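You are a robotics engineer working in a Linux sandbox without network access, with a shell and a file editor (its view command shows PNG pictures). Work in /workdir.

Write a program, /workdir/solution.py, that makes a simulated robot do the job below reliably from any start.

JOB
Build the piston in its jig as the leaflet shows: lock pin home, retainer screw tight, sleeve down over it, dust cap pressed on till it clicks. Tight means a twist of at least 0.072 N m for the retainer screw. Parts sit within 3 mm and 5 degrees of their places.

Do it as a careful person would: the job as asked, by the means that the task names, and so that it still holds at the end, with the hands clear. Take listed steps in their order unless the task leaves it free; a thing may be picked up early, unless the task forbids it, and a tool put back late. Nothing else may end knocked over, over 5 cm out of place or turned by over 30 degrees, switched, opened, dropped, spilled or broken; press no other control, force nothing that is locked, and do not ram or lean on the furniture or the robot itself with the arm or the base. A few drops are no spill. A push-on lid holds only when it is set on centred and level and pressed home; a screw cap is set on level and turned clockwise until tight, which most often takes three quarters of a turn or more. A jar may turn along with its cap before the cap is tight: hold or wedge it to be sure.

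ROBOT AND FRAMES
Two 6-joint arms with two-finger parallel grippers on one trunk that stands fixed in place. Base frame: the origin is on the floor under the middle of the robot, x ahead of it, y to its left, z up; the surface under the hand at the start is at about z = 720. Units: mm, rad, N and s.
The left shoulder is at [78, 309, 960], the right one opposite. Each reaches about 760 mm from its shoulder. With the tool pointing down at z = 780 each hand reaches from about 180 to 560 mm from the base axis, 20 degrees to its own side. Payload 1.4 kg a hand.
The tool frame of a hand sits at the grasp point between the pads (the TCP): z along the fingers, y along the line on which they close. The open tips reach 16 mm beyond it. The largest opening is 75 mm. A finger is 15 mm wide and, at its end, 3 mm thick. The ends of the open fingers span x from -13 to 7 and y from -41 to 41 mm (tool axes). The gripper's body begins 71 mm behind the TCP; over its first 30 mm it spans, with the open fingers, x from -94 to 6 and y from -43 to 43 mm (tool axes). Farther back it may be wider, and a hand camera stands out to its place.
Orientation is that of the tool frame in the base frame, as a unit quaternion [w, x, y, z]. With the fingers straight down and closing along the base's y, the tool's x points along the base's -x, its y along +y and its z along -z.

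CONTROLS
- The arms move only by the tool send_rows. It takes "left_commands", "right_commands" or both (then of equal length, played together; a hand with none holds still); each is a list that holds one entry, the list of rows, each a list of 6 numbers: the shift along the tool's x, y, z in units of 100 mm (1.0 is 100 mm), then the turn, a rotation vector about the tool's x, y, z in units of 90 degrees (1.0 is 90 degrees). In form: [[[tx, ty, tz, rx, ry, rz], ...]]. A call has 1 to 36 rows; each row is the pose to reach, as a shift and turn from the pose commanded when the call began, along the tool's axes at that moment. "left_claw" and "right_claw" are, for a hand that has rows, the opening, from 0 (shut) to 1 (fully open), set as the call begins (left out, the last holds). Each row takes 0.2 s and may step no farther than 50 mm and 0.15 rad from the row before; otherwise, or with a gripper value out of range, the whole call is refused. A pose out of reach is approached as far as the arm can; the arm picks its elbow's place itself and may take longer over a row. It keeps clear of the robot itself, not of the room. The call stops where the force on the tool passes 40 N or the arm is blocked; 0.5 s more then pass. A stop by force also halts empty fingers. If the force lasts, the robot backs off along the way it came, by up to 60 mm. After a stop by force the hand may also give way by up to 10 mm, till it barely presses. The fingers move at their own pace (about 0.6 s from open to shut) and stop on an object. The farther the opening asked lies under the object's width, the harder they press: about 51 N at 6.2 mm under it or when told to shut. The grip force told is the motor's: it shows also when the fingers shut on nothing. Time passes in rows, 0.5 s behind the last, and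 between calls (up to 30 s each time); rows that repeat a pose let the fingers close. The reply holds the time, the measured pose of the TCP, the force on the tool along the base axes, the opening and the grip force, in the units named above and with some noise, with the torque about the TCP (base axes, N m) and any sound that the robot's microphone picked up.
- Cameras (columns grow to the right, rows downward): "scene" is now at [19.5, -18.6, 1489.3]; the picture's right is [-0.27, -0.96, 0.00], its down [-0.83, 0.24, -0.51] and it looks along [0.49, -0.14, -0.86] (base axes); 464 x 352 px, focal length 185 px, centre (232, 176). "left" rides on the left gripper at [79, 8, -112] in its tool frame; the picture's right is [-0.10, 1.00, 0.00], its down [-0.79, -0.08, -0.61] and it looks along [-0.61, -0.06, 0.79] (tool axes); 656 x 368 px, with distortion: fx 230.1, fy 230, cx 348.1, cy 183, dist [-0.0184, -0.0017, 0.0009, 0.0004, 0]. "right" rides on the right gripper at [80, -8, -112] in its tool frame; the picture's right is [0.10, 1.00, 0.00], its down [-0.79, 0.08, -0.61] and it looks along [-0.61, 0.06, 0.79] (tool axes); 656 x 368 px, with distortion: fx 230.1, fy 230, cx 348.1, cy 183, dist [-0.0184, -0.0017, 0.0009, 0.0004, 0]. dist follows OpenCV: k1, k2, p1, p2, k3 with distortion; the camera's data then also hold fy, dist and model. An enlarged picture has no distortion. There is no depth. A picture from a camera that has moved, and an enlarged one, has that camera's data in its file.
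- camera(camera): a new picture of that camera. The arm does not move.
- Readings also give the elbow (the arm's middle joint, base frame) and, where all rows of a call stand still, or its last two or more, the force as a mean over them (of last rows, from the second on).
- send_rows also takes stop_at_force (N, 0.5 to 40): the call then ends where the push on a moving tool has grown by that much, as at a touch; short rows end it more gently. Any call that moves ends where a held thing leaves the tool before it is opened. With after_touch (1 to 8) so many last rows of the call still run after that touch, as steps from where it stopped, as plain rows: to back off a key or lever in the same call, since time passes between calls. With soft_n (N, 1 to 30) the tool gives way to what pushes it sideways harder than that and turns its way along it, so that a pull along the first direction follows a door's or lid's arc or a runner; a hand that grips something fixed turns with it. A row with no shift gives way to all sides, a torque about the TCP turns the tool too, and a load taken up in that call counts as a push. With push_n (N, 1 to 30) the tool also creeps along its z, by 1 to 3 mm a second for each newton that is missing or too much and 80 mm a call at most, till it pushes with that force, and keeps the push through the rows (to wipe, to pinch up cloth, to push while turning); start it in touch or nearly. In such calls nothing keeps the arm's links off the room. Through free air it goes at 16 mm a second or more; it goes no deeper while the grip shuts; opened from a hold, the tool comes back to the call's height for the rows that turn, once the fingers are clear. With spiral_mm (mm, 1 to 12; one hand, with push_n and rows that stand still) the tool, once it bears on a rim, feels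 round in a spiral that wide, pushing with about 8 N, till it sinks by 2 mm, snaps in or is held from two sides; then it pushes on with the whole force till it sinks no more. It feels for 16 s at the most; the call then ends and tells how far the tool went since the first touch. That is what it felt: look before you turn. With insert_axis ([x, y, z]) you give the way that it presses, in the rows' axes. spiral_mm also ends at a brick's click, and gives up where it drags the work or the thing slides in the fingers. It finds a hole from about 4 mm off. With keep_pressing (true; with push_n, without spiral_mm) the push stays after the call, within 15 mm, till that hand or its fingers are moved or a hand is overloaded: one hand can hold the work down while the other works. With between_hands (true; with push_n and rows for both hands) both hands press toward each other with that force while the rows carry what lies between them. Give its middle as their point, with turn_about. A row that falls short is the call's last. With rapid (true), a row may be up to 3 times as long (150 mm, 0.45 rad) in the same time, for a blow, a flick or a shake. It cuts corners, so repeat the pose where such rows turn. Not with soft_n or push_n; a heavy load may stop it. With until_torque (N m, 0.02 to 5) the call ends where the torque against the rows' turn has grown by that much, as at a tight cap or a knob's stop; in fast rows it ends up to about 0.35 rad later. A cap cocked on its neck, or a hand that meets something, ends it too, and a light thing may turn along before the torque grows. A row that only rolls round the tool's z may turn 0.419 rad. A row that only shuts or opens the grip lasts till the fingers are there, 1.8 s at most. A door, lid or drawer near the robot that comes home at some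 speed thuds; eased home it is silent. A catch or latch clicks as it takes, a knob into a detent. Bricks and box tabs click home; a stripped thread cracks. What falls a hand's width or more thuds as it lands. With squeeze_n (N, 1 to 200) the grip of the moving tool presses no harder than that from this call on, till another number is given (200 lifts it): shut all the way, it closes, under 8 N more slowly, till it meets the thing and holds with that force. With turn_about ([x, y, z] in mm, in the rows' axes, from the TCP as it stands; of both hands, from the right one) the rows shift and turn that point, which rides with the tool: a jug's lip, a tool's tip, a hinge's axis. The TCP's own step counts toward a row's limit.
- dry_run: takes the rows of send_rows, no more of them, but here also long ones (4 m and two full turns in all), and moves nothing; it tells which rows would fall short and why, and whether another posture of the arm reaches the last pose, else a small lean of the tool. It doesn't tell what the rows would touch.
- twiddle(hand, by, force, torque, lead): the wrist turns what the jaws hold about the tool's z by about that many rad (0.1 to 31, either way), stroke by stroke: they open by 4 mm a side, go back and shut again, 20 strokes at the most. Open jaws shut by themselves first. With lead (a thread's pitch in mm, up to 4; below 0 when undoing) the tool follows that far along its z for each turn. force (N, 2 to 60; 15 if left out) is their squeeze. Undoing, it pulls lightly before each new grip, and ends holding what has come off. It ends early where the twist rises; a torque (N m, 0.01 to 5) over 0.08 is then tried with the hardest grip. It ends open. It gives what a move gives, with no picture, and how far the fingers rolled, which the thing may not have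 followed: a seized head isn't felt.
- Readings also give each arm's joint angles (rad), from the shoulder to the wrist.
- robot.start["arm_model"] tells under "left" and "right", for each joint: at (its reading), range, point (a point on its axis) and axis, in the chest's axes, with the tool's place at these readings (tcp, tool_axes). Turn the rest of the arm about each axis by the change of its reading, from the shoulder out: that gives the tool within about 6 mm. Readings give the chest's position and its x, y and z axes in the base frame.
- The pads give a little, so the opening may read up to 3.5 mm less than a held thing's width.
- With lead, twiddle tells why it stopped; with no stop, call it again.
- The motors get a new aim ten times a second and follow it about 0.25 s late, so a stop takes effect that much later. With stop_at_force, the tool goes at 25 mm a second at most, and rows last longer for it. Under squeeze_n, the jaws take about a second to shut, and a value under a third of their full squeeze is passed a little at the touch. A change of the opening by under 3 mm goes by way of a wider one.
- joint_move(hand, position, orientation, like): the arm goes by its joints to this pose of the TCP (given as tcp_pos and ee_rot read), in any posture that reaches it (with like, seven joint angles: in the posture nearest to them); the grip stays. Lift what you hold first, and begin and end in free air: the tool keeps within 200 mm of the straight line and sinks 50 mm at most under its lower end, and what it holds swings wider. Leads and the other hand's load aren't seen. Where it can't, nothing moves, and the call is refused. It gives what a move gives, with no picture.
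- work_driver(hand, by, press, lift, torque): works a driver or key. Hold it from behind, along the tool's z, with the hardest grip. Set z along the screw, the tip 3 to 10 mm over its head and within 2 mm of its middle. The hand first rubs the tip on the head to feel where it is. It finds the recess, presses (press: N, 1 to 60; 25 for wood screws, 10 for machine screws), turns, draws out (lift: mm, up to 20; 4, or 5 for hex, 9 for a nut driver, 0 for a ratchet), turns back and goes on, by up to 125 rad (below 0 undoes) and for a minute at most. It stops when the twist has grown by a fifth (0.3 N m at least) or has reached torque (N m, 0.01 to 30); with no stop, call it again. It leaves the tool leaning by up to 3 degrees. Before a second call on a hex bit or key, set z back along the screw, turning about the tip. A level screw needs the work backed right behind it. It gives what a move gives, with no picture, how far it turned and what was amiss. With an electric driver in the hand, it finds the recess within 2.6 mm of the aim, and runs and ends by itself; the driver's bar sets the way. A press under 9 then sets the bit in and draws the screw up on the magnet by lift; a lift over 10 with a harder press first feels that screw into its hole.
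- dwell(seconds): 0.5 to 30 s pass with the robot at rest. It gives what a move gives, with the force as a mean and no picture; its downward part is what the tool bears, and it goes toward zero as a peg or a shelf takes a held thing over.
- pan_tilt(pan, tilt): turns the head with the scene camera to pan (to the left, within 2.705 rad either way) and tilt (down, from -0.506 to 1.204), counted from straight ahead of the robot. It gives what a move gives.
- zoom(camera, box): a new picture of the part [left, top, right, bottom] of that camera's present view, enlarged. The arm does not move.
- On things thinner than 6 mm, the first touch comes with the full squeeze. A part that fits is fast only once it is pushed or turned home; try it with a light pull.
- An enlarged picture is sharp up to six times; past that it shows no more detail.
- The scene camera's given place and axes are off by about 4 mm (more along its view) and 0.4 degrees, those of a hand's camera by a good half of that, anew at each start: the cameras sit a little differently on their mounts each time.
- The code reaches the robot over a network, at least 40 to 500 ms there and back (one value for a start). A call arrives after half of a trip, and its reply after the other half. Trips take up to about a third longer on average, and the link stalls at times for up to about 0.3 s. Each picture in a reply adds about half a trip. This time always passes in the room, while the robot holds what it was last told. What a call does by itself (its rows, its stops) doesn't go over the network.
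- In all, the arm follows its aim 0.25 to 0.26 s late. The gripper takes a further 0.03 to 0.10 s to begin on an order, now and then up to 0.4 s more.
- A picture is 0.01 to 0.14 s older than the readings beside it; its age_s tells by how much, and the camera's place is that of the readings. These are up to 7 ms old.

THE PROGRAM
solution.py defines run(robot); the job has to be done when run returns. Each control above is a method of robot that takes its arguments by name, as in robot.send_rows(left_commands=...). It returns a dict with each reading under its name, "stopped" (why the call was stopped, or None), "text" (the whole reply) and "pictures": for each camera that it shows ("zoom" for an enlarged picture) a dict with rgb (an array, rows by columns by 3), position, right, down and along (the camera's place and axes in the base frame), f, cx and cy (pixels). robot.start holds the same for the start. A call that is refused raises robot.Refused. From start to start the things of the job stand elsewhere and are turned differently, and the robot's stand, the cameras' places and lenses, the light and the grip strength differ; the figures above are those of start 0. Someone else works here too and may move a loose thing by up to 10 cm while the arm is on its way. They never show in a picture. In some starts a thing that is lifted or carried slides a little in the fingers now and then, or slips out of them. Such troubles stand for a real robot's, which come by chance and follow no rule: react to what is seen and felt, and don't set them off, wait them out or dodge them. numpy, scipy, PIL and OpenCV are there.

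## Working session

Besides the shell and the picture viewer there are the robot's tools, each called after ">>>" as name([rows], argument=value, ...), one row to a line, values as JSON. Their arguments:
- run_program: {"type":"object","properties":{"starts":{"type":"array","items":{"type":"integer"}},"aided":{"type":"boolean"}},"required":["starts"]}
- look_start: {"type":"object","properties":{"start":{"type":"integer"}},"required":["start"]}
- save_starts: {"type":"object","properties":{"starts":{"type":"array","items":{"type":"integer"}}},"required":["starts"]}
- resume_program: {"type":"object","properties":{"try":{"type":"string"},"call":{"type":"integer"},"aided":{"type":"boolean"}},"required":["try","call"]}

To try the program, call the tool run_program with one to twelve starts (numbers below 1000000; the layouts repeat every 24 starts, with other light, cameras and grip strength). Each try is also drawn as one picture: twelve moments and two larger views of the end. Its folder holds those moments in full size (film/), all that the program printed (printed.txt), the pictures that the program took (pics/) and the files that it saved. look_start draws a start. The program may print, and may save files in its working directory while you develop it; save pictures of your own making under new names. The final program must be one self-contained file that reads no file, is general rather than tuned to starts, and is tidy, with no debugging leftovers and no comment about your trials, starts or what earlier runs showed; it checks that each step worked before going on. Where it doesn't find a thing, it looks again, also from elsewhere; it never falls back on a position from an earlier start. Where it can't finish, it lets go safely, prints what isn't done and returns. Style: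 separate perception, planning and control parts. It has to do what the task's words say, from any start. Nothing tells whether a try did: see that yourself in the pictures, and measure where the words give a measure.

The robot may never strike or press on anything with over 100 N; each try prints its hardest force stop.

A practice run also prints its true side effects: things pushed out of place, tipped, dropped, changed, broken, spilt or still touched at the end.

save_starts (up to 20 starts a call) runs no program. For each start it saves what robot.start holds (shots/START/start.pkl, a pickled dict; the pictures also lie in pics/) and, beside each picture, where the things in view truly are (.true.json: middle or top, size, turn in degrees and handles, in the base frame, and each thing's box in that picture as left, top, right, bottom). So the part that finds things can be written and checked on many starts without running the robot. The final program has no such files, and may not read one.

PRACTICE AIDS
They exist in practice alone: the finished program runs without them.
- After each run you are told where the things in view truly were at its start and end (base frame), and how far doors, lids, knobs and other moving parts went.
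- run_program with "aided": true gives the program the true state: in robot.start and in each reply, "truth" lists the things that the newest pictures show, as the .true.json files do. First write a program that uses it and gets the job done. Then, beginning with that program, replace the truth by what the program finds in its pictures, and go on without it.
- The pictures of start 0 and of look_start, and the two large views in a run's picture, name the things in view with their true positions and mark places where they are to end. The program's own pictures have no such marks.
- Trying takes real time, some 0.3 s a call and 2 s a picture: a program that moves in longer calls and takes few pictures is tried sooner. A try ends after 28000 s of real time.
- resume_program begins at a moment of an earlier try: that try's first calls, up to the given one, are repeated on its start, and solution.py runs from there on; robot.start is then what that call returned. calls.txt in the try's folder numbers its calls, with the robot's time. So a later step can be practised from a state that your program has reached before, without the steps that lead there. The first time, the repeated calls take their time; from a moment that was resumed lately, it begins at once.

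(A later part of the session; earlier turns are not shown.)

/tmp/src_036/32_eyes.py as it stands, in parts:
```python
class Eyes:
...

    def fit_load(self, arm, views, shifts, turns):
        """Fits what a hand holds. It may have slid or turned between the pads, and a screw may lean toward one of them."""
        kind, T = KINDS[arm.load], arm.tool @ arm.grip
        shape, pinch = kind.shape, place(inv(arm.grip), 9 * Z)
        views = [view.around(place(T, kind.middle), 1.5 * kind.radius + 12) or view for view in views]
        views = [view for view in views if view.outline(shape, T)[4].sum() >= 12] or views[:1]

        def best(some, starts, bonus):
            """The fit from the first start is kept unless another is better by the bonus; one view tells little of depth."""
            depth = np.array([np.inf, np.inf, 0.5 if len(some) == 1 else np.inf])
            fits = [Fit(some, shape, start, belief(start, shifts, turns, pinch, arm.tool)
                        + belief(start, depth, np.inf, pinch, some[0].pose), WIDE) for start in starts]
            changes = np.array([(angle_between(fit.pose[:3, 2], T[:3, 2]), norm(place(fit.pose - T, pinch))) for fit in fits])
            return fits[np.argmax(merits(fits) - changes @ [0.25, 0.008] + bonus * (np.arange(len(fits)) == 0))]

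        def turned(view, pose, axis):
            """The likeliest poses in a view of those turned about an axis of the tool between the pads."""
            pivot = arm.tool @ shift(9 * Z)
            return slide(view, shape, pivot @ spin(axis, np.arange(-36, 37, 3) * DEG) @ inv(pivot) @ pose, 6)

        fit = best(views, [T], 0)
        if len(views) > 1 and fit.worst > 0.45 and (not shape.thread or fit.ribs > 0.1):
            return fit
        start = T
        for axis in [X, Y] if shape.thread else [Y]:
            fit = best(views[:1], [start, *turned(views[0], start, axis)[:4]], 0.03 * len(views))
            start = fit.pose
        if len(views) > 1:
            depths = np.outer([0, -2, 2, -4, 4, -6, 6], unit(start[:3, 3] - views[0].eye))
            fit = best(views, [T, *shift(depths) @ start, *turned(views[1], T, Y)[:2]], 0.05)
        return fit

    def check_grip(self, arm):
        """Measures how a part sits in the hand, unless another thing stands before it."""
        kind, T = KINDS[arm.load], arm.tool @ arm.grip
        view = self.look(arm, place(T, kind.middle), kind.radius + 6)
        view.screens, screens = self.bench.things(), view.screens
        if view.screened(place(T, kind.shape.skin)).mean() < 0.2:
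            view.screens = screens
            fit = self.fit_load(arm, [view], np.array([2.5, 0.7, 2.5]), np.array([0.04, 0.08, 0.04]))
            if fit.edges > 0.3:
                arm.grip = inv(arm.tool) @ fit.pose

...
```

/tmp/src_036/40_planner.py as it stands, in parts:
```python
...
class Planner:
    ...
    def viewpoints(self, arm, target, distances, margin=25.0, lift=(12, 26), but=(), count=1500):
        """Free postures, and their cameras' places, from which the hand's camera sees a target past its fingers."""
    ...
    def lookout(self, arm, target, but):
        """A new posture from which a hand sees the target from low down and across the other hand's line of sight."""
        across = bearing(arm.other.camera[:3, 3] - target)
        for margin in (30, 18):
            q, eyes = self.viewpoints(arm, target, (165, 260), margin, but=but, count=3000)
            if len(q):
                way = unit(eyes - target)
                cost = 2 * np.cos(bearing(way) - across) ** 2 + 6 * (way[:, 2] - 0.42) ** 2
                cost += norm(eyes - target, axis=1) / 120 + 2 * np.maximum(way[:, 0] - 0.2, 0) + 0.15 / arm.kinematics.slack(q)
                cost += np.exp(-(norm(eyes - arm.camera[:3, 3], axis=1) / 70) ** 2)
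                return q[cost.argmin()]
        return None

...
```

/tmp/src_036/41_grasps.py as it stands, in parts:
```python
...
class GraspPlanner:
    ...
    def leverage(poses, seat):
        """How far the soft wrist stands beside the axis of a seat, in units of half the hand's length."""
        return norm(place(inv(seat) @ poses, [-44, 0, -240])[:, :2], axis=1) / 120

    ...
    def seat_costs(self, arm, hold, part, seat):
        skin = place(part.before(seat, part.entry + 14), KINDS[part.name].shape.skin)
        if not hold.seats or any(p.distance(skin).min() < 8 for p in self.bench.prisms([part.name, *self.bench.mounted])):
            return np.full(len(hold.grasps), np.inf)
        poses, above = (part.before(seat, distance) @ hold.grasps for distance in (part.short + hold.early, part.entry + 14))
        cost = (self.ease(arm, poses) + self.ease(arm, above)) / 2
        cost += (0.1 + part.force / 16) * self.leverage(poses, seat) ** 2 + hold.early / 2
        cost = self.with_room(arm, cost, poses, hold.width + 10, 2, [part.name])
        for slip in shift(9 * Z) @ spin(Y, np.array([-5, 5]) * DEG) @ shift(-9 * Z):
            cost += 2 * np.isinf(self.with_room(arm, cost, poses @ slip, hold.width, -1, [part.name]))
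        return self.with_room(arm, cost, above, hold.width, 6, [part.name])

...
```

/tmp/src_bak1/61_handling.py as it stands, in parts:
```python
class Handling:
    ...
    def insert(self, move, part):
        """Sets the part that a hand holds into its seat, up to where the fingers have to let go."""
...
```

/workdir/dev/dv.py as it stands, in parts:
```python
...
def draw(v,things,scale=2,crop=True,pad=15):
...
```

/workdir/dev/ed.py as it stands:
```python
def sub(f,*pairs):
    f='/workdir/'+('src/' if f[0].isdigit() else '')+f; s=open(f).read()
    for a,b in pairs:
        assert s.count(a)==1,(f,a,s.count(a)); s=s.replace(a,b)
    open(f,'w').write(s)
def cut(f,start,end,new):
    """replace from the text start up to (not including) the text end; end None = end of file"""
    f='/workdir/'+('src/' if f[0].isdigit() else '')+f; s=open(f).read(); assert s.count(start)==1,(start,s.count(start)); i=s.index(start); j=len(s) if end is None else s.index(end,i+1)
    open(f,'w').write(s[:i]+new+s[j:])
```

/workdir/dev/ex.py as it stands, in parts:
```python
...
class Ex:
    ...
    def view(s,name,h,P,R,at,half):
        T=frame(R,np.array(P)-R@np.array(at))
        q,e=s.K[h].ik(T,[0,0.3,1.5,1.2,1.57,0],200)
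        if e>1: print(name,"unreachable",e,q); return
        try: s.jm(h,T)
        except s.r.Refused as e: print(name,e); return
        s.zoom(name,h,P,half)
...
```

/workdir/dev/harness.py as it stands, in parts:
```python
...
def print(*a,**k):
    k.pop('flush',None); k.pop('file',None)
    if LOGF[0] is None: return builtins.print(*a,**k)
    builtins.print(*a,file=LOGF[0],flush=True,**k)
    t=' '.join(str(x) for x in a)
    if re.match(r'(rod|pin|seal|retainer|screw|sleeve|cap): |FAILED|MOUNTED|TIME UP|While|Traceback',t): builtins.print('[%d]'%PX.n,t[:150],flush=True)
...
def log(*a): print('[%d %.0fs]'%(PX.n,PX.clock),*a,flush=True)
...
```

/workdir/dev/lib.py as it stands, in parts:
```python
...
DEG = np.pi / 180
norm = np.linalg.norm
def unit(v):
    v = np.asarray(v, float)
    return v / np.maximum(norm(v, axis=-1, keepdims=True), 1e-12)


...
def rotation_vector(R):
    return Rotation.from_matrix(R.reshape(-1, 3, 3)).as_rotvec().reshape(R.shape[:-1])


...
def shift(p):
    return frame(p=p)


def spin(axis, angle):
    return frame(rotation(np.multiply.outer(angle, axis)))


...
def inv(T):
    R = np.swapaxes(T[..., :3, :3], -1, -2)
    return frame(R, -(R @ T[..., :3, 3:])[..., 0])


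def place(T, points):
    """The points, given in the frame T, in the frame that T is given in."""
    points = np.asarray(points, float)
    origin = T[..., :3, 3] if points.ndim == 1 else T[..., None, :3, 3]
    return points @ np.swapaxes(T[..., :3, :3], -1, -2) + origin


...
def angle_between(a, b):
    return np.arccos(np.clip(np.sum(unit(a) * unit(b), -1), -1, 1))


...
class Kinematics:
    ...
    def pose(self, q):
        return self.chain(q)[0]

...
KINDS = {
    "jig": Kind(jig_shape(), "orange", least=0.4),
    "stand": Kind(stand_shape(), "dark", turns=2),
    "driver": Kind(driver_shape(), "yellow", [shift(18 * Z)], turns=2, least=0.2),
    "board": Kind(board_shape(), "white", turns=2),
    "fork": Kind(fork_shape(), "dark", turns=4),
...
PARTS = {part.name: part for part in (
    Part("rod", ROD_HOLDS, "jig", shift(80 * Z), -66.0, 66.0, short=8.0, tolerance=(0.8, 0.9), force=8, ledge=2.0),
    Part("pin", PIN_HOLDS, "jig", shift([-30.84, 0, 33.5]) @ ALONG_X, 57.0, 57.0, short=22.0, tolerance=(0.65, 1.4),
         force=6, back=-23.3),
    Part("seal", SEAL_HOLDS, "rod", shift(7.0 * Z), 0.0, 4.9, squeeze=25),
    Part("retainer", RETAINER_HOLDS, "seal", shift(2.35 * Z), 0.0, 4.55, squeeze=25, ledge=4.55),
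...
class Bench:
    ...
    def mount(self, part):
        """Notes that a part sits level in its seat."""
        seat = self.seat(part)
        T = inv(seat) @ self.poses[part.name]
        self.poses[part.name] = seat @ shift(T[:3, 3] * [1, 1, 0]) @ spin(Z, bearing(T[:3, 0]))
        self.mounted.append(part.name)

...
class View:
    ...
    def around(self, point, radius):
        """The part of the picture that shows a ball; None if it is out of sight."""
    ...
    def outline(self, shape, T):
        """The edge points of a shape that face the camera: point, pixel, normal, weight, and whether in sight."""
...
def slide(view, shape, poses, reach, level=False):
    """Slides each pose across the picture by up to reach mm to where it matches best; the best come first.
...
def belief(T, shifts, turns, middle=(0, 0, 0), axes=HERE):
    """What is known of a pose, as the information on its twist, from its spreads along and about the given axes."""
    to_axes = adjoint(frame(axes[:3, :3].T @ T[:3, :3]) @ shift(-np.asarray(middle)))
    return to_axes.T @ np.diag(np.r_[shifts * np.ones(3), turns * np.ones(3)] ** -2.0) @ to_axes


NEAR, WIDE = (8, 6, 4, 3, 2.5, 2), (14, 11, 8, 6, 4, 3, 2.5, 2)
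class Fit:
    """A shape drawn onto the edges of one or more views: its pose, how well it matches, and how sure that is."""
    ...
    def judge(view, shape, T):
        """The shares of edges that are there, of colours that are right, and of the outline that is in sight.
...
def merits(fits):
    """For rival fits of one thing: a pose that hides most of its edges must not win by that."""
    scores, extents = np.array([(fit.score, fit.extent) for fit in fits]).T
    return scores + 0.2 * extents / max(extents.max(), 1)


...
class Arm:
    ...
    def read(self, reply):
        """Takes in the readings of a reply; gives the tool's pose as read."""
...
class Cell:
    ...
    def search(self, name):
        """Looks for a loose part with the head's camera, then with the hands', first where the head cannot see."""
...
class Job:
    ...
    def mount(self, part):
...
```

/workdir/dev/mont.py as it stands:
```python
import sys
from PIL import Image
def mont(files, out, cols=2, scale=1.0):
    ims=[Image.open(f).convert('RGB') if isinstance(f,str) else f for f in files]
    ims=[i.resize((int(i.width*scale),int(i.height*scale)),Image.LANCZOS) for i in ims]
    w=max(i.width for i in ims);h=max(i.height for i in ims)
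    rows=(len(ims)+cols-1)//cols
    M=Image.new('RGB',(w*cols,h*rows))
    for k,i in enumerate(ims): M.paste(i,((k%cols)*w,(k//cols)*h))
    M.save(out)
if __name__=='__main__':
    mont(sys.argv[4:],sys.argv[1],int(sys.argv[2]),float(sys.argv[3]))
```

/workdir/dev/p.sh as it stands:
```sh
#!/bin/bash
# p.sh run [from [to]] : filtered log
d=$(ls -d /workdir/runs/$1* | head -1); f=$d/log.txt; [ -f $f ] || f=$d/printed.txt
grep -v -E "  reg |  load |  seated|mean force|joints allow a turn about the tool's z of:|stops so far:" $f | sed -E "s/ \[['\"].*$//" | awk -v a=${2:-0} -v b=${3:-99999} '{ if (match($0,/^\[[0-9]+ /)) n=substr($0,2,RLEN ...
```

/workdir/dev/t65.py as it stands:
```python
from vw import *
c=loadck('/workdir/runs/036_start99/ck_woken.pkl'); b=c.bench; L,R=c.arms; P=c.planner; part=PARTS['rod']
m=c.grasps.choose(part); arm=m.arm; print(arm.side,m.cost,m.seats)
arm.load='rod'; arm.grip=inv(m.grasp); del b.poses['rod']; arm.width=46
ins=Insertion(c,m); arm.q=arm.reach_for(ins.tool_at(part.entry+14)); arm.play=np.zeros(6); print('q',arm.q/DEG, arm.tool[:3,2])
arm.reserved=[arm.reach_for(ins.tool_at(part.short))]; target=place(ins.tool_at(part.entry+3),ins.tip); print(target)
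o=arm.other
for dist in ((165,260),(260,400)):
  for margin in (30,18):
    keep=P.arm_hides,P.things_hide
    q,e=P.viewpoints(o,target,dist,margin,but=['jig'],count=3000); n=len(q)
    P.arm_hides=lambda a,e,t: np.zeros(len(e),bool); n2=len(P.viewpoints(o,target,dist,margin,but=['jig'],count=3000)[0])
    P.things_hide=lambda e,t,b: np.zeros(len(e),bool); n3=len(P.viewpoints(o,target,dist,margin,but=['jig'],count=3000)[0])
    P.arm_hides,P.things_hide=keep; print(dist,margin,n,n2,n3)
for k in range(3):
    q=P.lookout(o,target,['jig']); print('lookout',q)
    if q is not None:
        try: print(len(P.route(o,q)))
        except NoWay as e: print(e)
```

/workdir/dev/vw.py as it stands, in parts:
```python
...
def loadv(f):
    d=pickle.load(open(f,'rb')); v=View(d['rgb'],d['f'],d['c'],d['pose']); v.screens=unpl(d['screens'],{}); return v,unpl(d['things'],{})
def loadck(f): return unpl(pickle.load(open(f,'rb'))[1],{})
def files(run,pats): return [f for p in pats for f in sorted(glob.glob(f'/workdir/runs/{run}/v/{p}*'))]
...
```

```bash
cd /workdir/dev; ls ../runs/036_start116/v | grep me_rod | head -40; W=175 X="line_up|lean|line [lr]|advance" ./p.sh 036_start116 60 400 | head -70; grep -n "load rod" ../runs/036_start116/log.txt | head -20
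```

```text
017_c127_me_rod_r.pkl
018_c127_me_rod_r.pkl
019_c127_me_rod_l.pkl
020_c127_me_rod_l.pkl
021_c137_me_rod_r.pkl
022_c137_me_rod_r.pkl
023_c137_me_rod_l.pkl
024_c137_me_rod_l.pkl
025_c144_me_rod_r.pkl
026_c144_me_rod_r.pkl
027_c144_me_rod_l.pkl
028_c144_me_rod_l.pkl
029_c162_me_rod_r.pkl
030_c162_me_rod_r.pkl
031_c162_me_rod_l.pkl
032_c162_me_rod_l.pkl
033_c178_me_rod_r.pkl
034_c178_me_rod_r.pkl
035_c178_me_rod_l.pkl
036_c178_me_rod_l.pkl
037_c194_me_rod_r.pkl
038_c194_me_rod_r.pkl
039_c194_me_rod_l.pkl
040_c194_me_rod_l.pkl
041_c200_me_rod_r.pkl
042_c200_me_rod_r.pkl
043_c200_me_rod_l.pkl
044_c200_me_rod_l.pkl
045_c206_me_rod_r.pkl
046_c206_me_rod_r.pkl
047_c206_me_rod_l.pkl
048_c206_me_rod_l.pkl
049_c212_me_rod_r.pkl
050_c212_me_rod_r.pkl
051_c212_me_rod_l.pkl
052_c212_me_rod_l.pkl
053_c230_me_rod_r.pkl
054_c230_me_rod_r.pkl
055_c230_me_rod_l.pkl
056_c230_me_rod_l.pkl
[62 196s] jaws l 0 -> 6.4
[70 219s] jaws l 25.1 -> 25.4
[71 223s] choose rod left hold 0 seat cost 4.0 spare 17 skew 0 tilt -37 slope 0 | tilt 48 slope 0
[72 226s] jaws l 75.0 -> 75.1
[74 232s] examine rod left  0.53 at [368.64 297.77 741.38] [0.03 1.   0.07] moved [-11.36  -2.23   0.  ] turn [-0.28 -0.72 -1.93] dz 0.2 scores [0.53 0.53 0.2  0.27 0.26]
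[77 243s] refine rod score 0.54 seen 1.00 moved [ 0.28 -0.34  0.  ] turn [ 0.16 -0.07  0.11] dz 0.9
[80 250s] jaws l 0 -> 45.8
   [reply 84] stopped in row 20 (left hand): the held thing left the tool; the commanded pose is now the measured one heard None False
rod: the rod slipped out of the fingers
[93 281s] inspect rod score 0.21 edges 0.31 worst 0.29 col 0.79 [ 0.02  0.01 -0.43 -0.17  1.43  0.  ] misfit [inf inf inf]
[107 296s] likely rod [[415.0, 83.0, 736.0]]
[108 310s] jaws l 75.0 -> 74.9
[110 316s] examine rod left {'fallen': True} 0.36 at [414.82  82.91 738.98] [-0.98  0.1   0.2 ] moved [-0.18 -0.19  3.08] turn [-23.39   1.66   3.71] dz 0.2 scores [0.31 0.35 
[110 316s] choose rod right hold 0 seat cost 5.0 spare 17 skew 0 tilt 38 slope 1 | tilt -40 slope 0
[113 346s] examine rod right  0.54 at [414.9   83.38 738.98] [-0.97  0.08  0.22] moved [0.08 0.47 0.  ] turn [1.67 0.9  0.98] dz 1.6 scores [0.54 0.44 0.54 0.5  0.43]
[116 359s] refine rod score 0.60 seen 1.00 moved [-0.45  0.02  0.  ] turn [-0.03 -0.23 -0.05] dz -0.3
[118 364s] jaws r 0 -> 45.8
[127 385s] measure rod tip [-3.06  0.35 75.26] axis [ 1.72 -0.92] spin -0.5
[137 405s] measure rod tip [ 0.84  3.61 70.88] axis [-0.23 -0.88] spin 0.1
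[144 417s] measure rod tip [ 0.14  1.21 68.69] axis [-0.21 -0.18] spin -0.0
[157 463s] feed None left 48.6
[162 464s] measure rod tip [ 2.27 -2.71 61.04] axis [ 0.25 -0.84] spin 0.1
[173 505s] feed None left 49.5
[178 506s] measure rod tip [ 2.49 -1.64 61.62] axis [-0.27  1.12] spin -0.8
[189 548s] feed None left 49.6
[194 549s] measure rod tip [ 3.37 -2.47 61.68] axis [-1.16  0.19] spin 0.5
[194 549s] feed None left 0.3
[200 558s] measure rod tip [ 1.33  3.6  81.58] axis [-0.47 -2.58] spin 0.2
[206 567s] measure rod tip [-0.49  4.84 70.45] axis [ 0.47 -2.55] spin -1.2
[212 576s] measure rod tip [ 1.19  0.63 68.8 ] axis [-0.36 -0.4 ] spin -0.1
[225 621s] feed None left 49.0
[230 623s] measure rod tip [ 2.28 -0.69 62.41] axis [0.12 0.54] spin -1.0
[241 665s] feed None left 49.4
[246 666s] measure rod tip [ 1.56  2.2  64.24] axis [-1.36 -1.4 ] spin -0.4
[253 681s] measure rod tip [ 0.73  0.08 74.67] axis [-0.27  0.09] spin -0.8
[258 689s] measure rod tip [ 0.93  2.06 70.23] axis [-0.11 -1.15] spin 0.3
[265 700s] measure rod tip [ 0.16  0.54 65.29] axis [ 0.14 -0.91] spin -0.1
[277 744s] feed None left 47.4
[282 746s] measure rod tip [ 1.39 -0.9  62.33] axis [0.01 1.42] spin -0.7
[293 788s] feed None left 48.8
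[298 789s] measure rod tip [ 1.53 -1.86 62.28] axis [-0.25  0.81] spin -1.3
[304 799s] measure rod tip [ 1.19 -2.7  68.01] axis [-1.2   1.72] spin 2.0
[310 810s] measure rod tip [ 0.3   2.38 68.83] axis [ 0.29 -0.61] spin -0.0
[318 822s] measure rod tip [ 1.14 -0.07 69.51] axis [0.12 0.47] spin 0.1
[332 870s] feed None left 48.0
[337 872s] measure rod tip [ 2.16  0.73 62.27] axis [ 0.17 -0.86] spin -1.9
[348 913s] feed None left 49.0
[353 914s] measure rod tip [ 4.39 -0.76 62.35] axis [-2.07  0.68] spin 0.2
[363 953s] feed None left 49.6
[368 955s] measure rod tip [ 2.33 -1.22 62.14] axis [1.27 0.23] spin -0.1
[375 968s] measure rod tip [-3.29 -0.91 73.29] axis [2.91 0.63] spin -8.1
[382 983s] measure rod tip [ 0.08  2.35 71.12] axis [ 0.28 -0.26] spin -1.2
[390 996s] measure rod tip [ 2.65  0.42 73.61] axis [-0.51 -0.08] spin -0.8
[397 1006s] measure rod tip [ 0.95  2.1  72.11] axis [ 0.14 -0.3 ] spin -0.6
12:[64 198s]   load rod 1 edges [0.45] change [-1.01  4.31  0.94] [2.26 0.74 3.16] w 6.4
13:[67 210s]   load rod 1 edges [0.43] change [0.49 0.8  0.66] [ 0.66  0.22 -0.69] w 6.3
27:[82 253s]   load rod 1 edges [0.58] change [-0.13 -0.47 -0.3 ] [-0.36 -0.71  0.09] w 45.8
44:[120 366s]   load rod 1 edges [0.57] change [-0.19 -2.1  -0.19] [ 0.76 -0.17  3.72] w 45.8
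47:[127 385s]   load rod 2 edges [0.64 0.35] change [ 0.62  1.14 -0.31] [-1.31  0.66  0.34] w 45.8
53:[137 405s]   load rod 2 edges [0.61 0.35] change [-0.35 -0.19 -0.22] [ 0.3  -0.44 -0.64] w 45.8
58:[144 417s]   load rod 2 edges [0.62 0.37] change [-0.14 -0.16 -0.18] [ 0.18 -0.13  0.24] w 45.8
77:[162 464s]   load rod 2 edges [0.53 0.42] change [0.62 0.83 0.92] [-0.85  0.56 -1.42] w 45.8
93:[178 506s]   load rod 2 edges [0.54 0.36] change [-1.16 -0.69 -1.32] [ 0.8  -1.42  0.08] w 45.7
109:[194 549s]   load rod 2 edges [0.54 0.43] change [-0.41 -0.51  1.06] [ 0.58 -0.54 -0.1 ] w 45.7
115:[200 558s]   load rod 2 edges [0.53 0.43] change [ 2.05 -0.13  0.27] [0.05 2.58 0.72] w 45.7
121:[206 567s]   load rod 2 edges [0.6  0.38] change [ 2.21  0.36 -1.51] [-0.62  2.86  1.3 ] w 45.7
127:[212 576s]   load rod 2 edges [0.6  0.42] change [-0.17 -0.2  -0.22] [ 0.22 -0.26 -0.32] w 45.7
146:[230 623s]   load rod 2 edges [0.6 0.4] change [-0.99 -0.22 -1.19] [ 0.4  -1.21 -0.29] w 45.7
162:[246 666s]   load rod 2 edges [0.56 0.46] change [ 1.35 -0.9  -0.27] [0.74 1.9  1.97] w 45.7
167:[253 681s]   load rod 2 edges [0.59 0.42] change [-0.55 -0.3  -0.76] [ 0.66 -0.9  -1.19] w 45.7
172:[258 689s]   load rod 2 edges [0.59 0.46] change [0.84 0.36 0.28] [-0.53  1.09  0.64] w 45.7
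179:[265 700s]   load rod 2 edges [0.57 0.45] change [ 0.24 -0.08 -0.28] [0.06 0.31 0.15] w 45.7
196:[282 746s]   load rod 2 edges [0.6  0.43] change [-1.12 -0.32 -1.49] [ 0.46 -1.48 -0.61] w 45.7
212:[298 789s]   load rod 2 edges [0.6  0.42] change [-0.83 -0.1  -1.12] [ 0.15 -1.06 -0.28] w 45.7
```

```bash
cd /workdir/dev; python3 vw.py 036_start116 '018*' '020*' '030*' '032*' -c 2 -s 0.95
```

```text
018_c127_me_rod_r.pkl 020_c127_me_rod_l.pkl 030_c162_me_rod_r.pkl 032_c162_me_rod_l.pkl 
```

View /tmp/a.png

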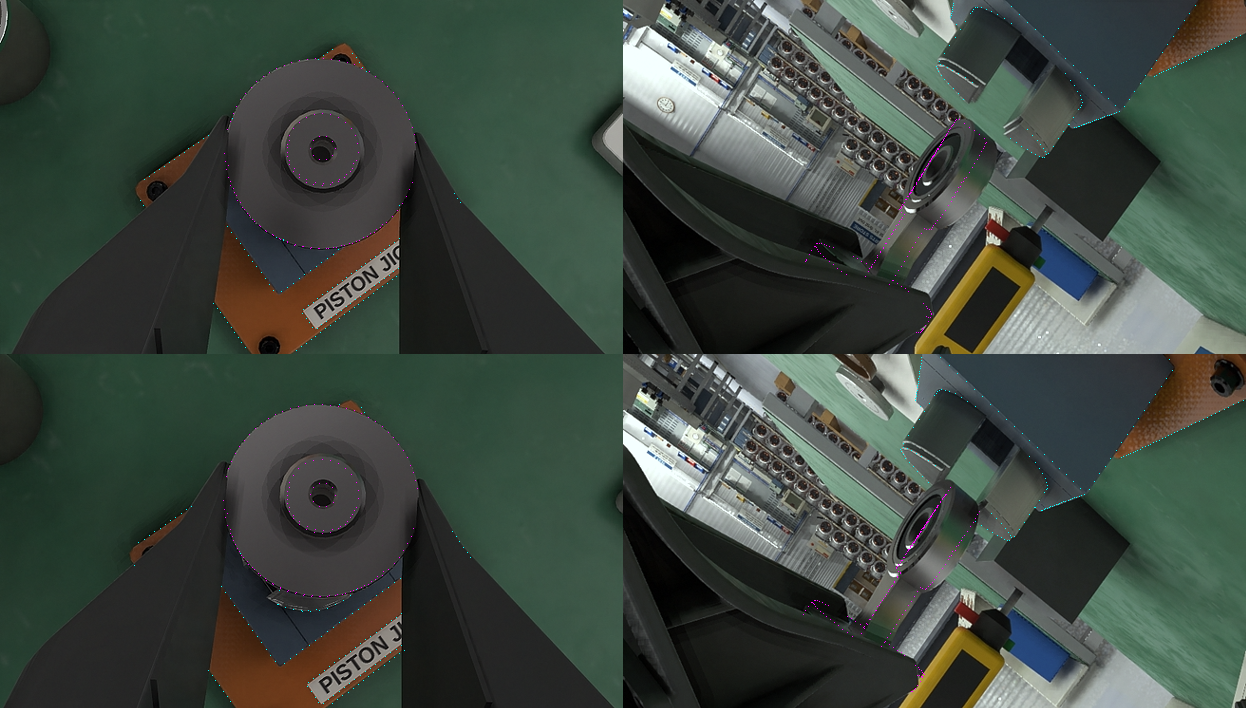

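```bash
cd /workdir; cat > /tmp/e1.py <<'EOF'
import sys; sys.path.insert(0,'dev')
from ed import *
cut('32_eyes.py','    def fit_load(self, arm, views, shifts, turns):','    def check_grip(self, arm):','''    def fit_load(self, arm, views, shifts, turns):
        """Fits what a hand holds. It may have slid, turned or rolled between the pads, and a screw may lean toward one."""
        kind, T = KINDS[arm.load], arm.tool @ arm.grip
        shape, pinch, angles = kind.shape, place(inv(arm.grip), 9 * Z), np.arange(-36, 37, 3) * DEG
        views = [view.around(place(T, kind.middle), 1.5 * kind.radius + 12) or view for view in views]
        views = [view for view in views if view.outline(shape, T)[4].sum() >= 12] or views[:1]

        def best(some, starts, bonus):
            """The fit from the first start is kept unless another is better by the bonus; one view tells little of depth."""
            depth = np.array([np.inf, np.inf, 0.5 if len(some) == 1 else np.inf])
            fits = [Fit(some, shape, start, belief(start, shifts, turns, pinch, arm.tool)
                        + belief(start, depth, np.inf, pinch, some[0].pose), WIDE) for start in starts]
            changes = np.array([(angle_between(fit.pose[:3, 2], T[:3, 2]), norm(place(fit.pose - T, pinch))) for fit in fits])
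            return fits[np.argmax(merits(fits) - changes @ [0.25, 0.008] + bonus * (np.arange(len(fits)) == 0))]

        def turned(view, pose, axis):
            """The likeliest poses in a view of those turned about an axis of the tool between the pads."""
            pivot = arm.tool @ shift(9 * Z)
            return slide(view, shape, pivot @ spin(axis, angles) @ inv(pivot) @ pose, 6)

        fit = best(views, [T], 0)
        if len(views) == 1 or fit.worst < 0.45 or shape.thread and fit.ribs < 0.1:
            start = T
            for axis in [X, Y] if shape.thread else [Y]:
                fit = best(views[:1], [start, *turned(views[0], start, axis)[:4]], 0.03 * len(views))
                start = fit.pose
            if len(views) > 1:
                depths = np.outer([0, -2, 2, -4, 4, -6, 6], unit(start[:3, 3] - views[0].eye))
                fit = best(views, [T, *shift(depths) @ start, *turned(views[1], T, Y)[:2]], 0.05)
        if kind.turns:
            rolled = [start for view in views for start in slide(view, shape, fit.pose @ spin(Z, angles), 3)[:3]]
            fit = best(views, [fit.pose, *rolled], 0.02)
        return fit

''')
EOF
cat dev/ed.py; python3 /tmp/e1.py; python3 build.py lib
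cat > dev/t66.py <<'EOF'
from vw import *
import types,collections,sys
def groups(run,part):
    g=collections.OrderedDict()
    for f in files(run,['*me_%s_*'%part]): g.setdefault(f.split('_c')[-1].split('_')[0],[]).append(f)
    return g
for run in sys.argv[1:]:
    c=loadck(f'/workdir/runs/{run}/ck_woken.pkl')
    for n,fs in groups(run,'rod').items():
        vs=[loadv(f) for f in fs[1::2]]; T=vs[0][1][-1][1]; side=fs[1][-5]; a=[x for x in c.arms if x.side[0]==side][0]
        tool=vs[0][0].pose@inv(a.model.mount); arm=types.SimpleNamespace(load='rod',tool=tool,grip=inv(tool)@T)
        views=[v for v,_ in vs]; sh=KINDS['rod'].shape
        fit=c.eyes.fit_load(arm,views,1.5,0.04); D=inv(T)@fit.pose
        print(run,n,'before',np.array([Fit.judge(v,sh,T)[0] for v in views]),'after',np.array([Fit.judge(v,sh,fit.pose)[0] for v in views]),'rot',rotation_vector(D[:3,:3])/DEG,'tip',place(D,PARTS['rod'].tip)-PARTS['rod'].tip,flush=True)
EOF
cd dev; time python3 t66.py 036_start116 036_start114
```

```text
def sub(f,*pairs):
    f='/workdir/'+('src/' if f[0].isdigit() else '')+f; s=open(f).read()
    for a,b in pairs:
        assert s.count(a)==1,(f,a,s.count(a)); s=s.replace(a,b)
    open(f,'w').write(s)
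def cut(f,start,end,new):
    """replace from the text start up to (not including) the text end; end None = end of file"""
    f='/workdir/'+('src/' if f[0].isdigit() else '')+f; s=open(f).read(); assert s.count(start)==1,(start,s.count(start)); i=s.index(start); j=len(s) if end is None else s.index(end,i+1)
    open(f,'w').write(s[:i]+new+s[j:])
036_start116 127 before [0.64 0.35] after [0.47 0.56] rot [ -1.02  -2.19 -17.24] tip [ 2.63 -1.64 -1.44]
036_start116 137 before [0.61 0.35] after [0.57 0.53] rot [ -0.84  -1.75 -16.96] tip [ 1.93 -1.32 -0.05]
036_start116 144 before [0.62 0.37] after [0.58 0.54] rot [ -0.81  -1.6  -16.92] tip [ 1.77 -1.23 -0.15]
036_start116 162 before [0.53 0.42] after [0.41 0.57] rot [ -0.68   1.08 -17.04] tip [-2.26 -0.27  2.11]
036_start116 178 before [0.54 0.36] after [0.42 0.57] rot [ -0.69   1.55 -15.7 ] tip [-2.72 -0.41  1.44]
036_start116 194 before [0.54 0.43] after [0.55 0.44] rot [  0.5    2.4  -14.66] tip [-2.86  1.06  1.01]
036_start116 200 before [0.53 0.43] after [0.44 0.58] rot [ -0.62   2.65 -17.02] tip [-3.7  -0.16  0.59]
036_start116 206 before [0.6  0.38] after [0.46 0.54] rot [ -1.83   1.97 -15.14] tip [-2.89 -1.97 -0.38]
036_start116 212 before [0.6  0.42] after [0.57 0.45] rot [ -0.57   2.16 -12.91] tip [-2.66 -0.38  0.21]
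036_start116 230 before [0.6 0.4] after [0.53 0.55] rot [ -2.78   1.7  -13.72] tip [-2.65 -3.02  0.38]
036_start116 246 before [0.56 0.46] after [0.58 0.43] rot [-1.03  0.09 -0.65] tip [ 0.15 -1.51 -1.15]
036_start116 253 before [0.59 0.42] after [0.59 0.47] rot [-1.76  1.5  -9.84] tip [-1.78 -2.09 -0.72]
036_start116 258 before [0.59 0.46] after [0.59 0.54] rot [ -2.78   1.35 -12.71] tip [-1.79 -3.32 -0.89]
036_start116 265 before [0.57 0.45] after [0.55 0.58] rot [ -3.14   1.23 -12.39] tip [-1.82 -3.76 -0.81]
036_start116 282 before [0.6  0.43] after [0.55 0.57] rot [ -2.52   1.16 -10.7 ] tip [-1.78 -2.84  0.32]
036_start116 298 before [0.6  0.42] after [0.58 0.52] rot [-1.37  0.89 -7.73] tip [-1.24 -1.55  0.09]
036_start116 304 before [0.61 0.48] after [0.55 0.51] rot [-0.61  2.86 -9.55] tip [-3.46 -0.49 -0.07]
036_start116 310 before [0.6  0.47] after [0.6 0.5] rot [ 1.24  2.85 -6.94] tip [-3.43  1.73  0.88]
036_start116 318 before [0.61 0.44] after [0.57 0.45] rot [-1.31  0.5  -4.25] tip [-0.64 -1.6  -0.31]
036_start116 337 before [0.56 0.43] after [0.55 0.48] rot [-0.26  1.42 -7.35] tip [-1.83 -0.2   0.43]
036_start116 353 before [0.61 0.51] after [0.56 0.49] rot [0.93 1.5  0.19] tip [-1.64  1.05 -0.38]
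036_start116 368 before [0.58 0.41] after [0.57 0.44] rot [ 0.16  0.83 -1.14] tip [-0.97  0.22  0.05]
036_start116 375 before [0.58 0.46] after [0.58 0.52] rot [ 0.02  0.18 -1.48] tip [-0.21  0.01 -0.03]
036_start116 382 before [0.58 0.54] after [0.58 0.54] rot [ 0.01  0.01 -0.12] tip [-0.    0.03  0.01]
036_start116 390 before [0.57 0.55] after [0.57 0.56] rot [ 0.04 -0.02 -0.02] tip [0.01 0.05 0.01]
036_start116 397 before [0.59 0.51] after [0.6  0.51] rot [ 0.01  0.   -0.01] tip [0.   0.01 0.  ]
036_start116 409 before [0.61 0.38] after [0.61 0.39] rot [-0.01 -0.03  0.  ] tip [ 0.04 -0.02 -0.01]
036_start114 90 before [0.5  0.44] after [0.45 0.47] rot [ 0.31 -0.42  6.52] tip [ 1.23  0.71 -0.08]
036_start114 98 before [0.51 0.43] after [0.51 0.43] rot [-0.06  0.04  0.07] tip [-0.   -0.01  0.01]
036_start114 105 before [0.5  0.43] after [0.46 0.45] rot [ 0.12 -0.39  3.73] tip [0.56 0.43 0.09]
036_start114 121 before [0.49 0.43] after [0.4  0.48] rot [ 0.42 -0.51  8.26] tip [ 1.18  0.96 -0.03]
036_start114 127 before [0.49 0.44] after [0.47 0.47] rot [ 0.27 -0.76  3.34] tip [ 1.51  0.56 -0.05]
036_start114 133 before [0.45 0.45] after [0.44 0.46] rot [ 0.06 -0.23  1.29] tip [ 0.43  0.2  -0.  ]
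036_start114 140 before [0.46 0.45] after [0.46 0.45] rot [ 0.02  0.04 -0.02] tip [-0.01  0.01 -0.  ]
036_start114 156 before [0.49 0.42] after [0.5  0.43] rot [ 0.17 -0.3  -0.24] tip [0.09 0.05 0.  ]
036_start114 163 before [0.48 0.33] after [0.49 0.44] rot [ 0.29 -0.88  8.55] tip [1.66 1.08 0.04]
036_start114 168 before [0.48 0.37] after [0.52 0.46] rot [ 0.2  -0.46  6.37] tip [ 1.08  0.39 -0.07]
036_start114 174 before [0.49 0.45] after [0.53 0.49] rot [ 0.16 -0.27  5.09] tip [ 0.7   0.33 -0.07]
036_start114 200 before [0.57 0.55] after [0.57 0.57] rot [ 0.16 -0.05 -0.1 ] tip [ 0.17  0.22 -0.02]
real	2m32.479s
user	2m32.030s
sys	0m0.552s
```

```bash
cd /workdir/dev; cat > t67.py <<'EOF'
import glob,re,sys
for part in sys.argv[1].split(','):
  rows=[]
  for d in sorted(glob.glob('/workdir/runs/03[3-9]_*')+glob.glob('/workdir/runs/04*')):
    try: L=open(d+'/log.txt').read().split('\n')
    except: continue
    cur=None
    for l in L:
        m=re.search(r'choose %s (\w+) hold (\d) (\w+) cost ([\d.]+).*\| tilt (-?\d+) slope (\d+)'%part,l)
        if m: cur=[d.split('/')[-1],m.group(1),m.group(3),m.group(4),int(m.group(5)),int(m.group(6)),0,0]; rows.append(cur)
        if cur and 'measure '+part in l: cur[6]+=1
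        if cur and ' feed ' in l and cur[6]: cur[7]+=1
        if 'MOUNTED '+part in l or 'checkpoint '+part in l: cur=None
  print(part)
  for r in sorted([r for r in rows if r[6]],key=lambda r:r[4]): print('  ',*r)
EOF
python3 t67.py rod
```

```text
rod
   035_start77 right seat 6.9 -59 0 5 1
   033_start21 right seat 6.0 -40 0 4 1
   034_start37 right seat 4.7 -40 0 4 1
   034_start51 left seat 5.1 -40 0 4 1
   036_start109 right seat 4.8 -40 0 10 1
   036_start116 right seat 5.0 -40 0 27 12
   036_start99 left seat 5.1 -40 0 32 4
   033_start22 left seat 2.6 32 0 23 1
   034_start46 right seat 3.3 40 0 3 1
   034_start73 right seat 3.2 40 0 5 1
   036_start97 right seat 3.3 40 0 3 1
   033_start18 left seat 4.2 48 0 4 1
   033_start19 left seat 3.7 48 0 3 1
   033_start20 left seat 4.0 48 0 3 1
   034_start42 left seat 3.9 48 0 4 1
   035_start72 right seat 4.4 48 0 5 1
   035_start76 right seat 4.3 48 0 5 1
   035_start81 right seat 4.6 48 0 5 1
   035_start83 right seat 4.2 48 0 5 1
   035_start84 left seat 3.8 48 0 3 1
   035_start86 right seat 4.2 48 0 6 2
   036_start108 left seat 4.2 48 0 4 1
   036_start113 left seat 4.1 48 0 3 1
   036_start114 left seat 3.9 48 0 12 3
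   036_start115 left seat 3.9 48 0 3 1
   034_start34 left seat 4.6 56 0 3 1
   035_start74 right seat 4.9 56 0 3 1
   035_start78 left seat 4.3 56 0 3 1
   035_start79 left seat 4.5 56 0 4 1
   035_start80 left seat 5.2 56 0 4 1
   036_start106 left seat 4.5 56 0 4 1
   033_start23 left seat 4.8 64 0 5 1
   035_start87 left seat 6.0 64 0 4 1
   036_start112 right seat 4.4 64 0 4 1
   036_start117 left seat 5.7 72 0 5 1
```

```bash
cd /workdir/dev; python3 t67.py sleeve,screw,cap | awk '/^[a-z]/{print; next} {k=$5; n[k]++; s[k]+=$7; print}' | awk '/^[a-z]/{if(NR>1) print line; print; line=""; next}{line=line" "$5":"$7} END{print line}'; python3 t67.py pin | awk '{print $1,$4,$5,$6,$7,$8}' | column -c 200
```

```text
sleeve
 10:3 10:4 14:5 14:4 14:3 14:3 14:5 14:4 14:5 14:5 14:4 14:3 19:4 19:4 19:12 19:5 19:4 19:3 19:6 19:5 19:4 25:4 25:5 25:4 25:4 30:5 30:3 35:3 35:5 40:5 40:3 45:10 50:5 50:4
screw
 -54:3 -29:5 10:3 14:5 14:3 14:5 14:3 19:4 19:3 19:4 19:4 19:4 19:3 19:3 19:4 19:4 19:4 19:4 19:4 19:4 19:4 19:3 25:3 25:3 25:3 25:3 25:4 30:3 30:4 35:3 35:5 40:3 45:3 45:5
cap
 4:3 14:4 19:4 19:3 19:5 19:3 19:5 25:5 25:4 25:5 30:4 30:4 30:4 30:4 30:4 30:3 30:5 30:5 35:6 35:3 35:4 35:3 35:5 35:4 35:4 40:8 40:3 40:4 40:4 40:4 45:4 45:5 45:4 45:5bash: column: command not found
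```

```bash
cd /workdir; cat > /tmp/e2.py <<'EOF'
import sys; sys.path.insert(0,'dev')
from ed import *
sub('41_grasps.py',('''        cost += (0.1 + part.force / 16) * self.leverage(poses, seat) ** 2 + hold.early / 2
''','''        cost += (0.1 + part.force / 16) * self.leverage(poses, seat) ** 2 + hold.early / 2
        end_on = np.exp(-(angle_between(place(hold.grasps, arm.model.mount[:3, 3]), -part.inward) / (22 * DEG)) ** 2)
        cost += end_on * part.entry / 20
'''))
sub('40_planner.py',('''        for margin in (30, 18):
            q, eyes = self.viewpoints(arm, target, (165, 260), margin, but=but, count=3000)''','''        for distances, margin in itertools.product(((165, 260), (260, 400)), (30, 18)):
            q, eyes = self.viewpoints(arm, target, distances, margin, but=but, count=3000)'''))
EOF
python3 /tmp/e2.py; python3 build.py lib; cd dev; python3 t65.py; python3 vw.py 036_start114 '*c90_me*' '*c163_me*' -c 2 -s 0.95
```

```text
right 6.184829512428097 True
q [  38.4    33.2    24.81 -134.98    0.32    2.29] [ 0.73  0.61 -0.31]
[524.73  43.06 803.  ]
(165, 260) 30 107 86 102
(165, 260) 18 176 149 184
(260, 400) 30 474 502 528
(260, 400) 18 564 584 556
lookout [ 0.01  0.76  0.54 -2.15 -0.91  1.44]
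1
lookout [-0.05  0.66  0.58 -1.93 -0.81  1.35]
1
lookout [-0.05  0.64  0.18 -1.35 -0.74  0.21]
1
008_c90_me_rod_l.pkl 009_c90_me_rod_l.pkl 010_c90_me_rod_r.pkl 011_c90_me_rod_r.pkl 040_c163_me_rod_l.pkl 041_c163_me_rod_l.pkl 042_c163_me_rod_r.pkl 043_c163_me_rod_r.pkl 
```

```bash
cd /workdir/dev; cat > t68.py <<'EOF'
from vw import *
import types,collections,sys
run=sys.argv[1]; c=loadck(f'/workdir/runs/{run}/ck_woken.pkl'); ims=[]; sh=KINDS['rod'].shape
for n in sys.argv[2:]:
    fs=files(run,['*_c%s_me_rod*'%n]); vs=[loadv(f) for f in fs[1::2]]; T=vs[0][1][-1][1]; side=fs[1][-5]; a=[x for x in c.arms if x.side[0]==side][0]
    tool=vs[0][0].pose@inv(a.model.mount); arm=types.SimpleNamespace(load='rod',tool=tool,grip=inv(tool)@T); views=[v for v,_ in vs]
    for ang in range(-6,19,3):
        S=T@spin(Z,ang*DEG); f=Fit(views,sh,S,belief(S,1.5,0.04,[0,0,3]),WIDE); print(n,ang,'->',rotation_vector((inv(T)@f.pose)[:3,:3])/DEG,np.array([Fit.judge(v,sh,f.pose)[0] for v in views]),'ext %.0f score %.3f'%(f.extent,f.score))
    fit=c.eyes.fit_load(arm,views,1.5,0.04)
    for v in views:
        w=v.around(place(T,[0,0,-35]),42); 
        ims+= [draw(w,[(sh,T)],2,False),draw(w,[(sh,fit.pose)],2,False)]
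ims=[cv2.resize(i,(620,int(620*i.shape[0]/i.shape[1])),interpolation=cv2.INTER_CUBIC) for i in ims]
mont(ims,'/tmp/a.png',2)
EOF
python3 t68.py 036_start114 98
```

```text
98 -6 -> [-0.25  0.22 -3.1 ] [0.45 0.39] ext 66 score 0.401
98 -3 -> [-0.07  0.   -0.18] [0.51 0.44] ext 82 score 0.454
98 0 -> [-0.05  0.02  0.03] [0.51 0.43] ext 81 score 0.453
98 3 -> [ 0.05 -0.14  1.84] [0.48 0.46] ext 91 score 0.453
98 6 -> [ 0.03 -0.09  2.83] [0.44 0.48] ext 91 score 0.444
98 9 -> [ 0.12 -0.22  4.57] [0.44 0.49] ext 97 score 0.445
98 12 -> [ 0.27 -0.44  6.2 ] [0.46 0.48] ext 107 score 0.454
98 15 -> [ 0.4  -0.37  8.68] [0.43 0.48] ext 101 score 0.437
98 18 -> [ 0.68 -0.69 11.65] [0.43 0.46] ext 86 score 0.426Traceback (most recent call last):
  File "/workdir/dev/t68.py", line 13, in <module>
    ims=[cv2.resize(i,(620,int(620*i.shape[0]/i.shape[1])),interpolation=cv2.INTER_CUBIC) for i in ims]
                                   ^^^^^^^
AttributeError: 'Image' object has no attribute 'shape'. Did you mean: 'save'?
```

View /tmp/a.png

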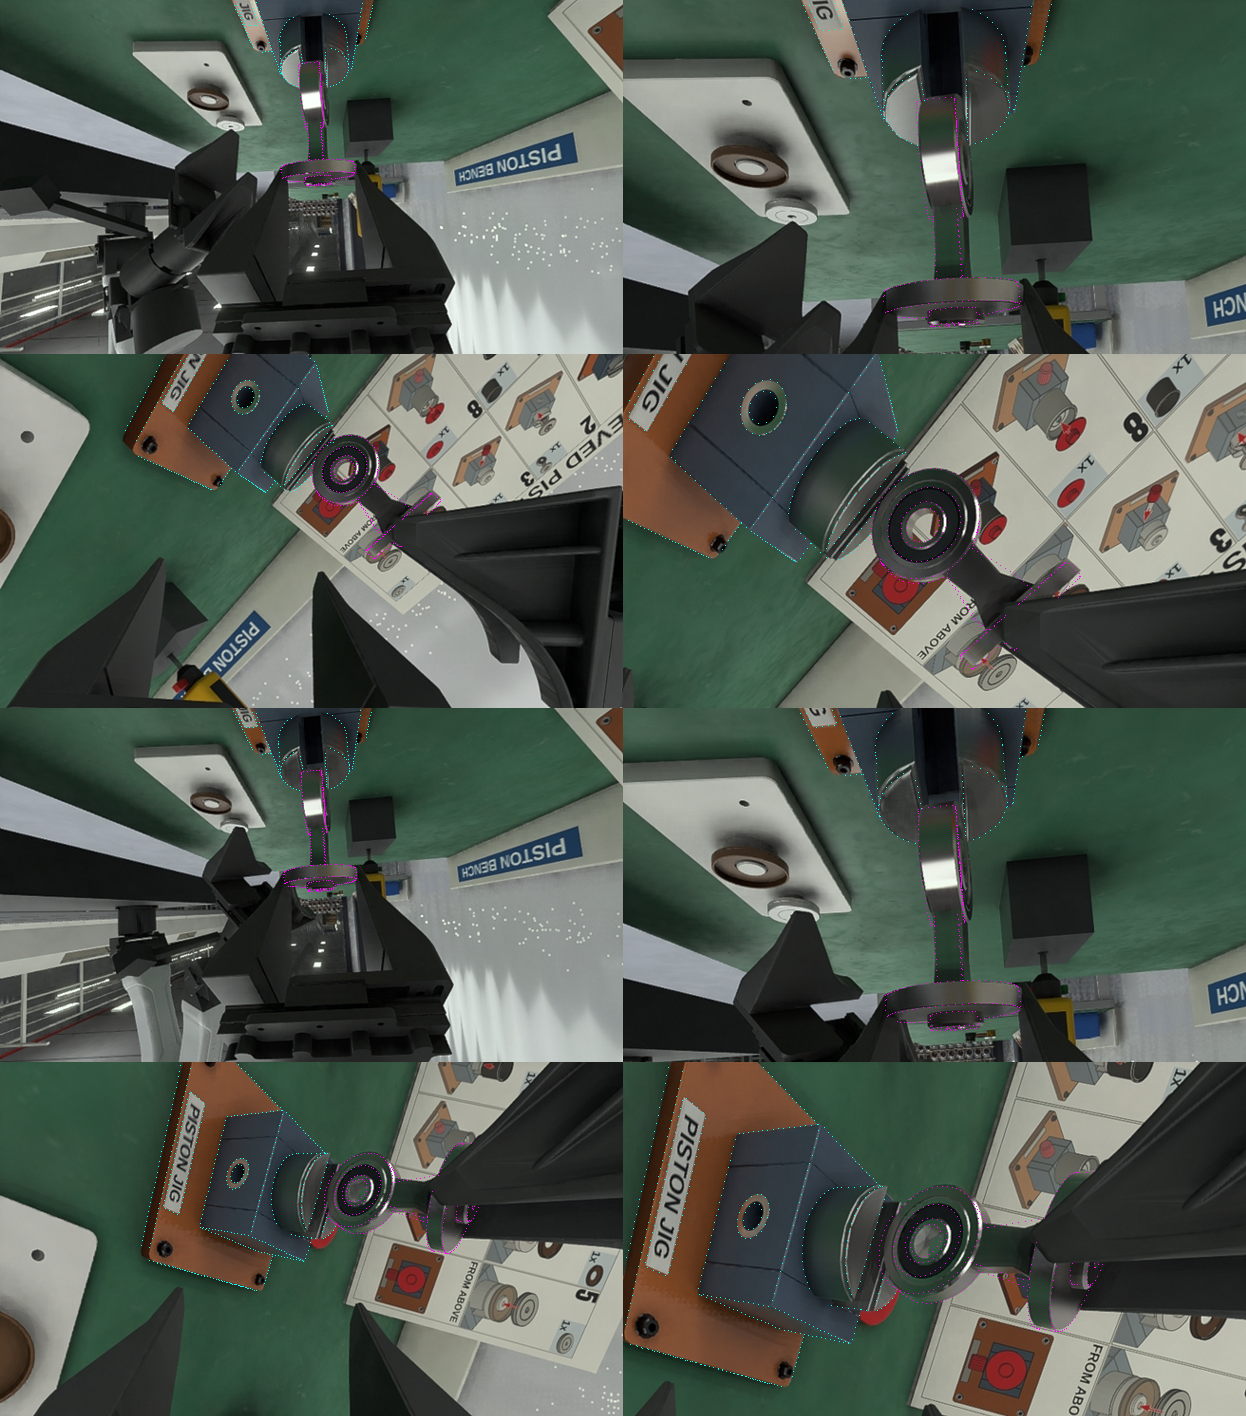

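```bash
cd /workdir/dev; grep -n "def draw" -A22 dv.py; cat > t68.py <<'EOF'
from vw import *
import types,collections,sys
run=sys.argv[1]; ims=[]; sh=KINDS['rod'].shape
for n in sys.argv[2:]:
    fs=files(run,['*_c%s_me_rod*'%n]); vs=[loadv(f) for f in fs[1::2]]; T=vs[0][1][-1][1]; views=[v for v,_ in vs]
    v=views[0]; w=v.around(place(T,[0,0,-44]),27); ims.append(draw(w,[],3,False))
    for ang in (0,9,12,15,18):
        S=T@spin(Z,ang*DEG); f=Fit(views,sh,S,belief(S,1.5,0.04,[0,0,3]),WIDE); print(n,ang,'->',rotation_vector((inv(T)@f.pose)[:3,:3])/DEG,np.array([Fit.judge(v,sh,f.pose)[0] for v in views]),'ext %.0f score %.3f'%(f.extent,f.score))
        ims.append(draw(w,[(sh,f.pose)],3,False))
ims=[i.resize((430,int(430*i.size[1]/i.size[0])),Image.BICUBIC) for i in ims]
mont(ims,'/tmp/a.png',3)
EOF
python3 t68.py 036_start114 98
```

```text
16:def draw(v,things,scale=2,crop=True,pad=15):
17-    im=cv2.resize(v.rgb,None,fx=scale,fy=scale,interpolation=cv2.INTER_CUBIC); U=[]
18-    for k,(shape,T) in enumerate(things):
19-        _,uv,n,W,ok=v.outline(shape,T); uv=uv[ok]; U.append(uv)
20-        for p in (uv+.5)*scale-.5: cv2.circle(im,(int(round(p[0])),int(round(p[1]))),1 if scale>2.5 else 0,[(255,255,0),(0,255,255),(255,0,255)][k%3],-1)
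21-    U=np.vstack(U) if U else []
22-    if crop and len(U):
23-        lo=np.maximum((U.min(0)-pad)*scale,0).astype(int); hi=((U.max(0)+pad)*scale).astype(int); im=im[lo[1]:hi[1],lo[0]:hi[0]]
24-    return Image.fromarray(im)
25-def sheet(ims,out='/tmp/a.png',cols=5,size=300):
26-    mont([i.resize((max(1,int(i.width*size/max(i.size))),max(1,int(i.height*size/max(i.size)))),Image.LANCZOS) for i in ims],out,cols)
27-def bundle(make,free,views,Ts,priors,reaches=(6,4,3,2.5,2,2),psig=2.,par=None):
28-    """shape parameters shared, one pose per view (priors: information matrices)"""
29-    par=dict({k:p.default for k,p in inspect.signature(make).parameters.items()},**(par or {})); p0=dict(par); free=free or list(par); Ts=list(Ts); T0=list(Ts); F=len(free)
30-    for reach in reaches:
31-        sh=make(**par); H=np.eye(F)/psig**2; b=np.array([p0[f]-par[f] for f in free])/psig**2; others=[]; keep=[]
32-        for f in free:
33-            for e in (.01,-.01):
34-                o=make(**{**par,f:par[f]+e})
35-                if len(o.edges(np.ones(3)*99))==len(sh.edges(np.ones(3)*99)): break
36-            others.append((o,e))
37-        for k,(v,T) in enumerate(zip(views,Ts)):
38-            T=Ts[k]=Fit([v],sh,T,priors[k],(reach,),T0[k]).pose; m=Fit.match(v,sh,T,reach)
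98 0 -> [-0.05  0.02  0.03] [0.51 0.43] ext 81 score 0.453
98 9 -> [ 0.12 -0.22  4.57] [0.44 0.49] ext 97 score 0.445
98 12 -> [ 0.27 -0.44  6.2 ] [0.46 0.48] ext 107 score 0.454
98 15 -> [ 0.4  -0.37  8.68] [0.43 0.48] ext 101 score 0.437
98 18 -> [ 0.68 -0.69 11.65] [0.43 0.46] ext 86 score 0.426
```

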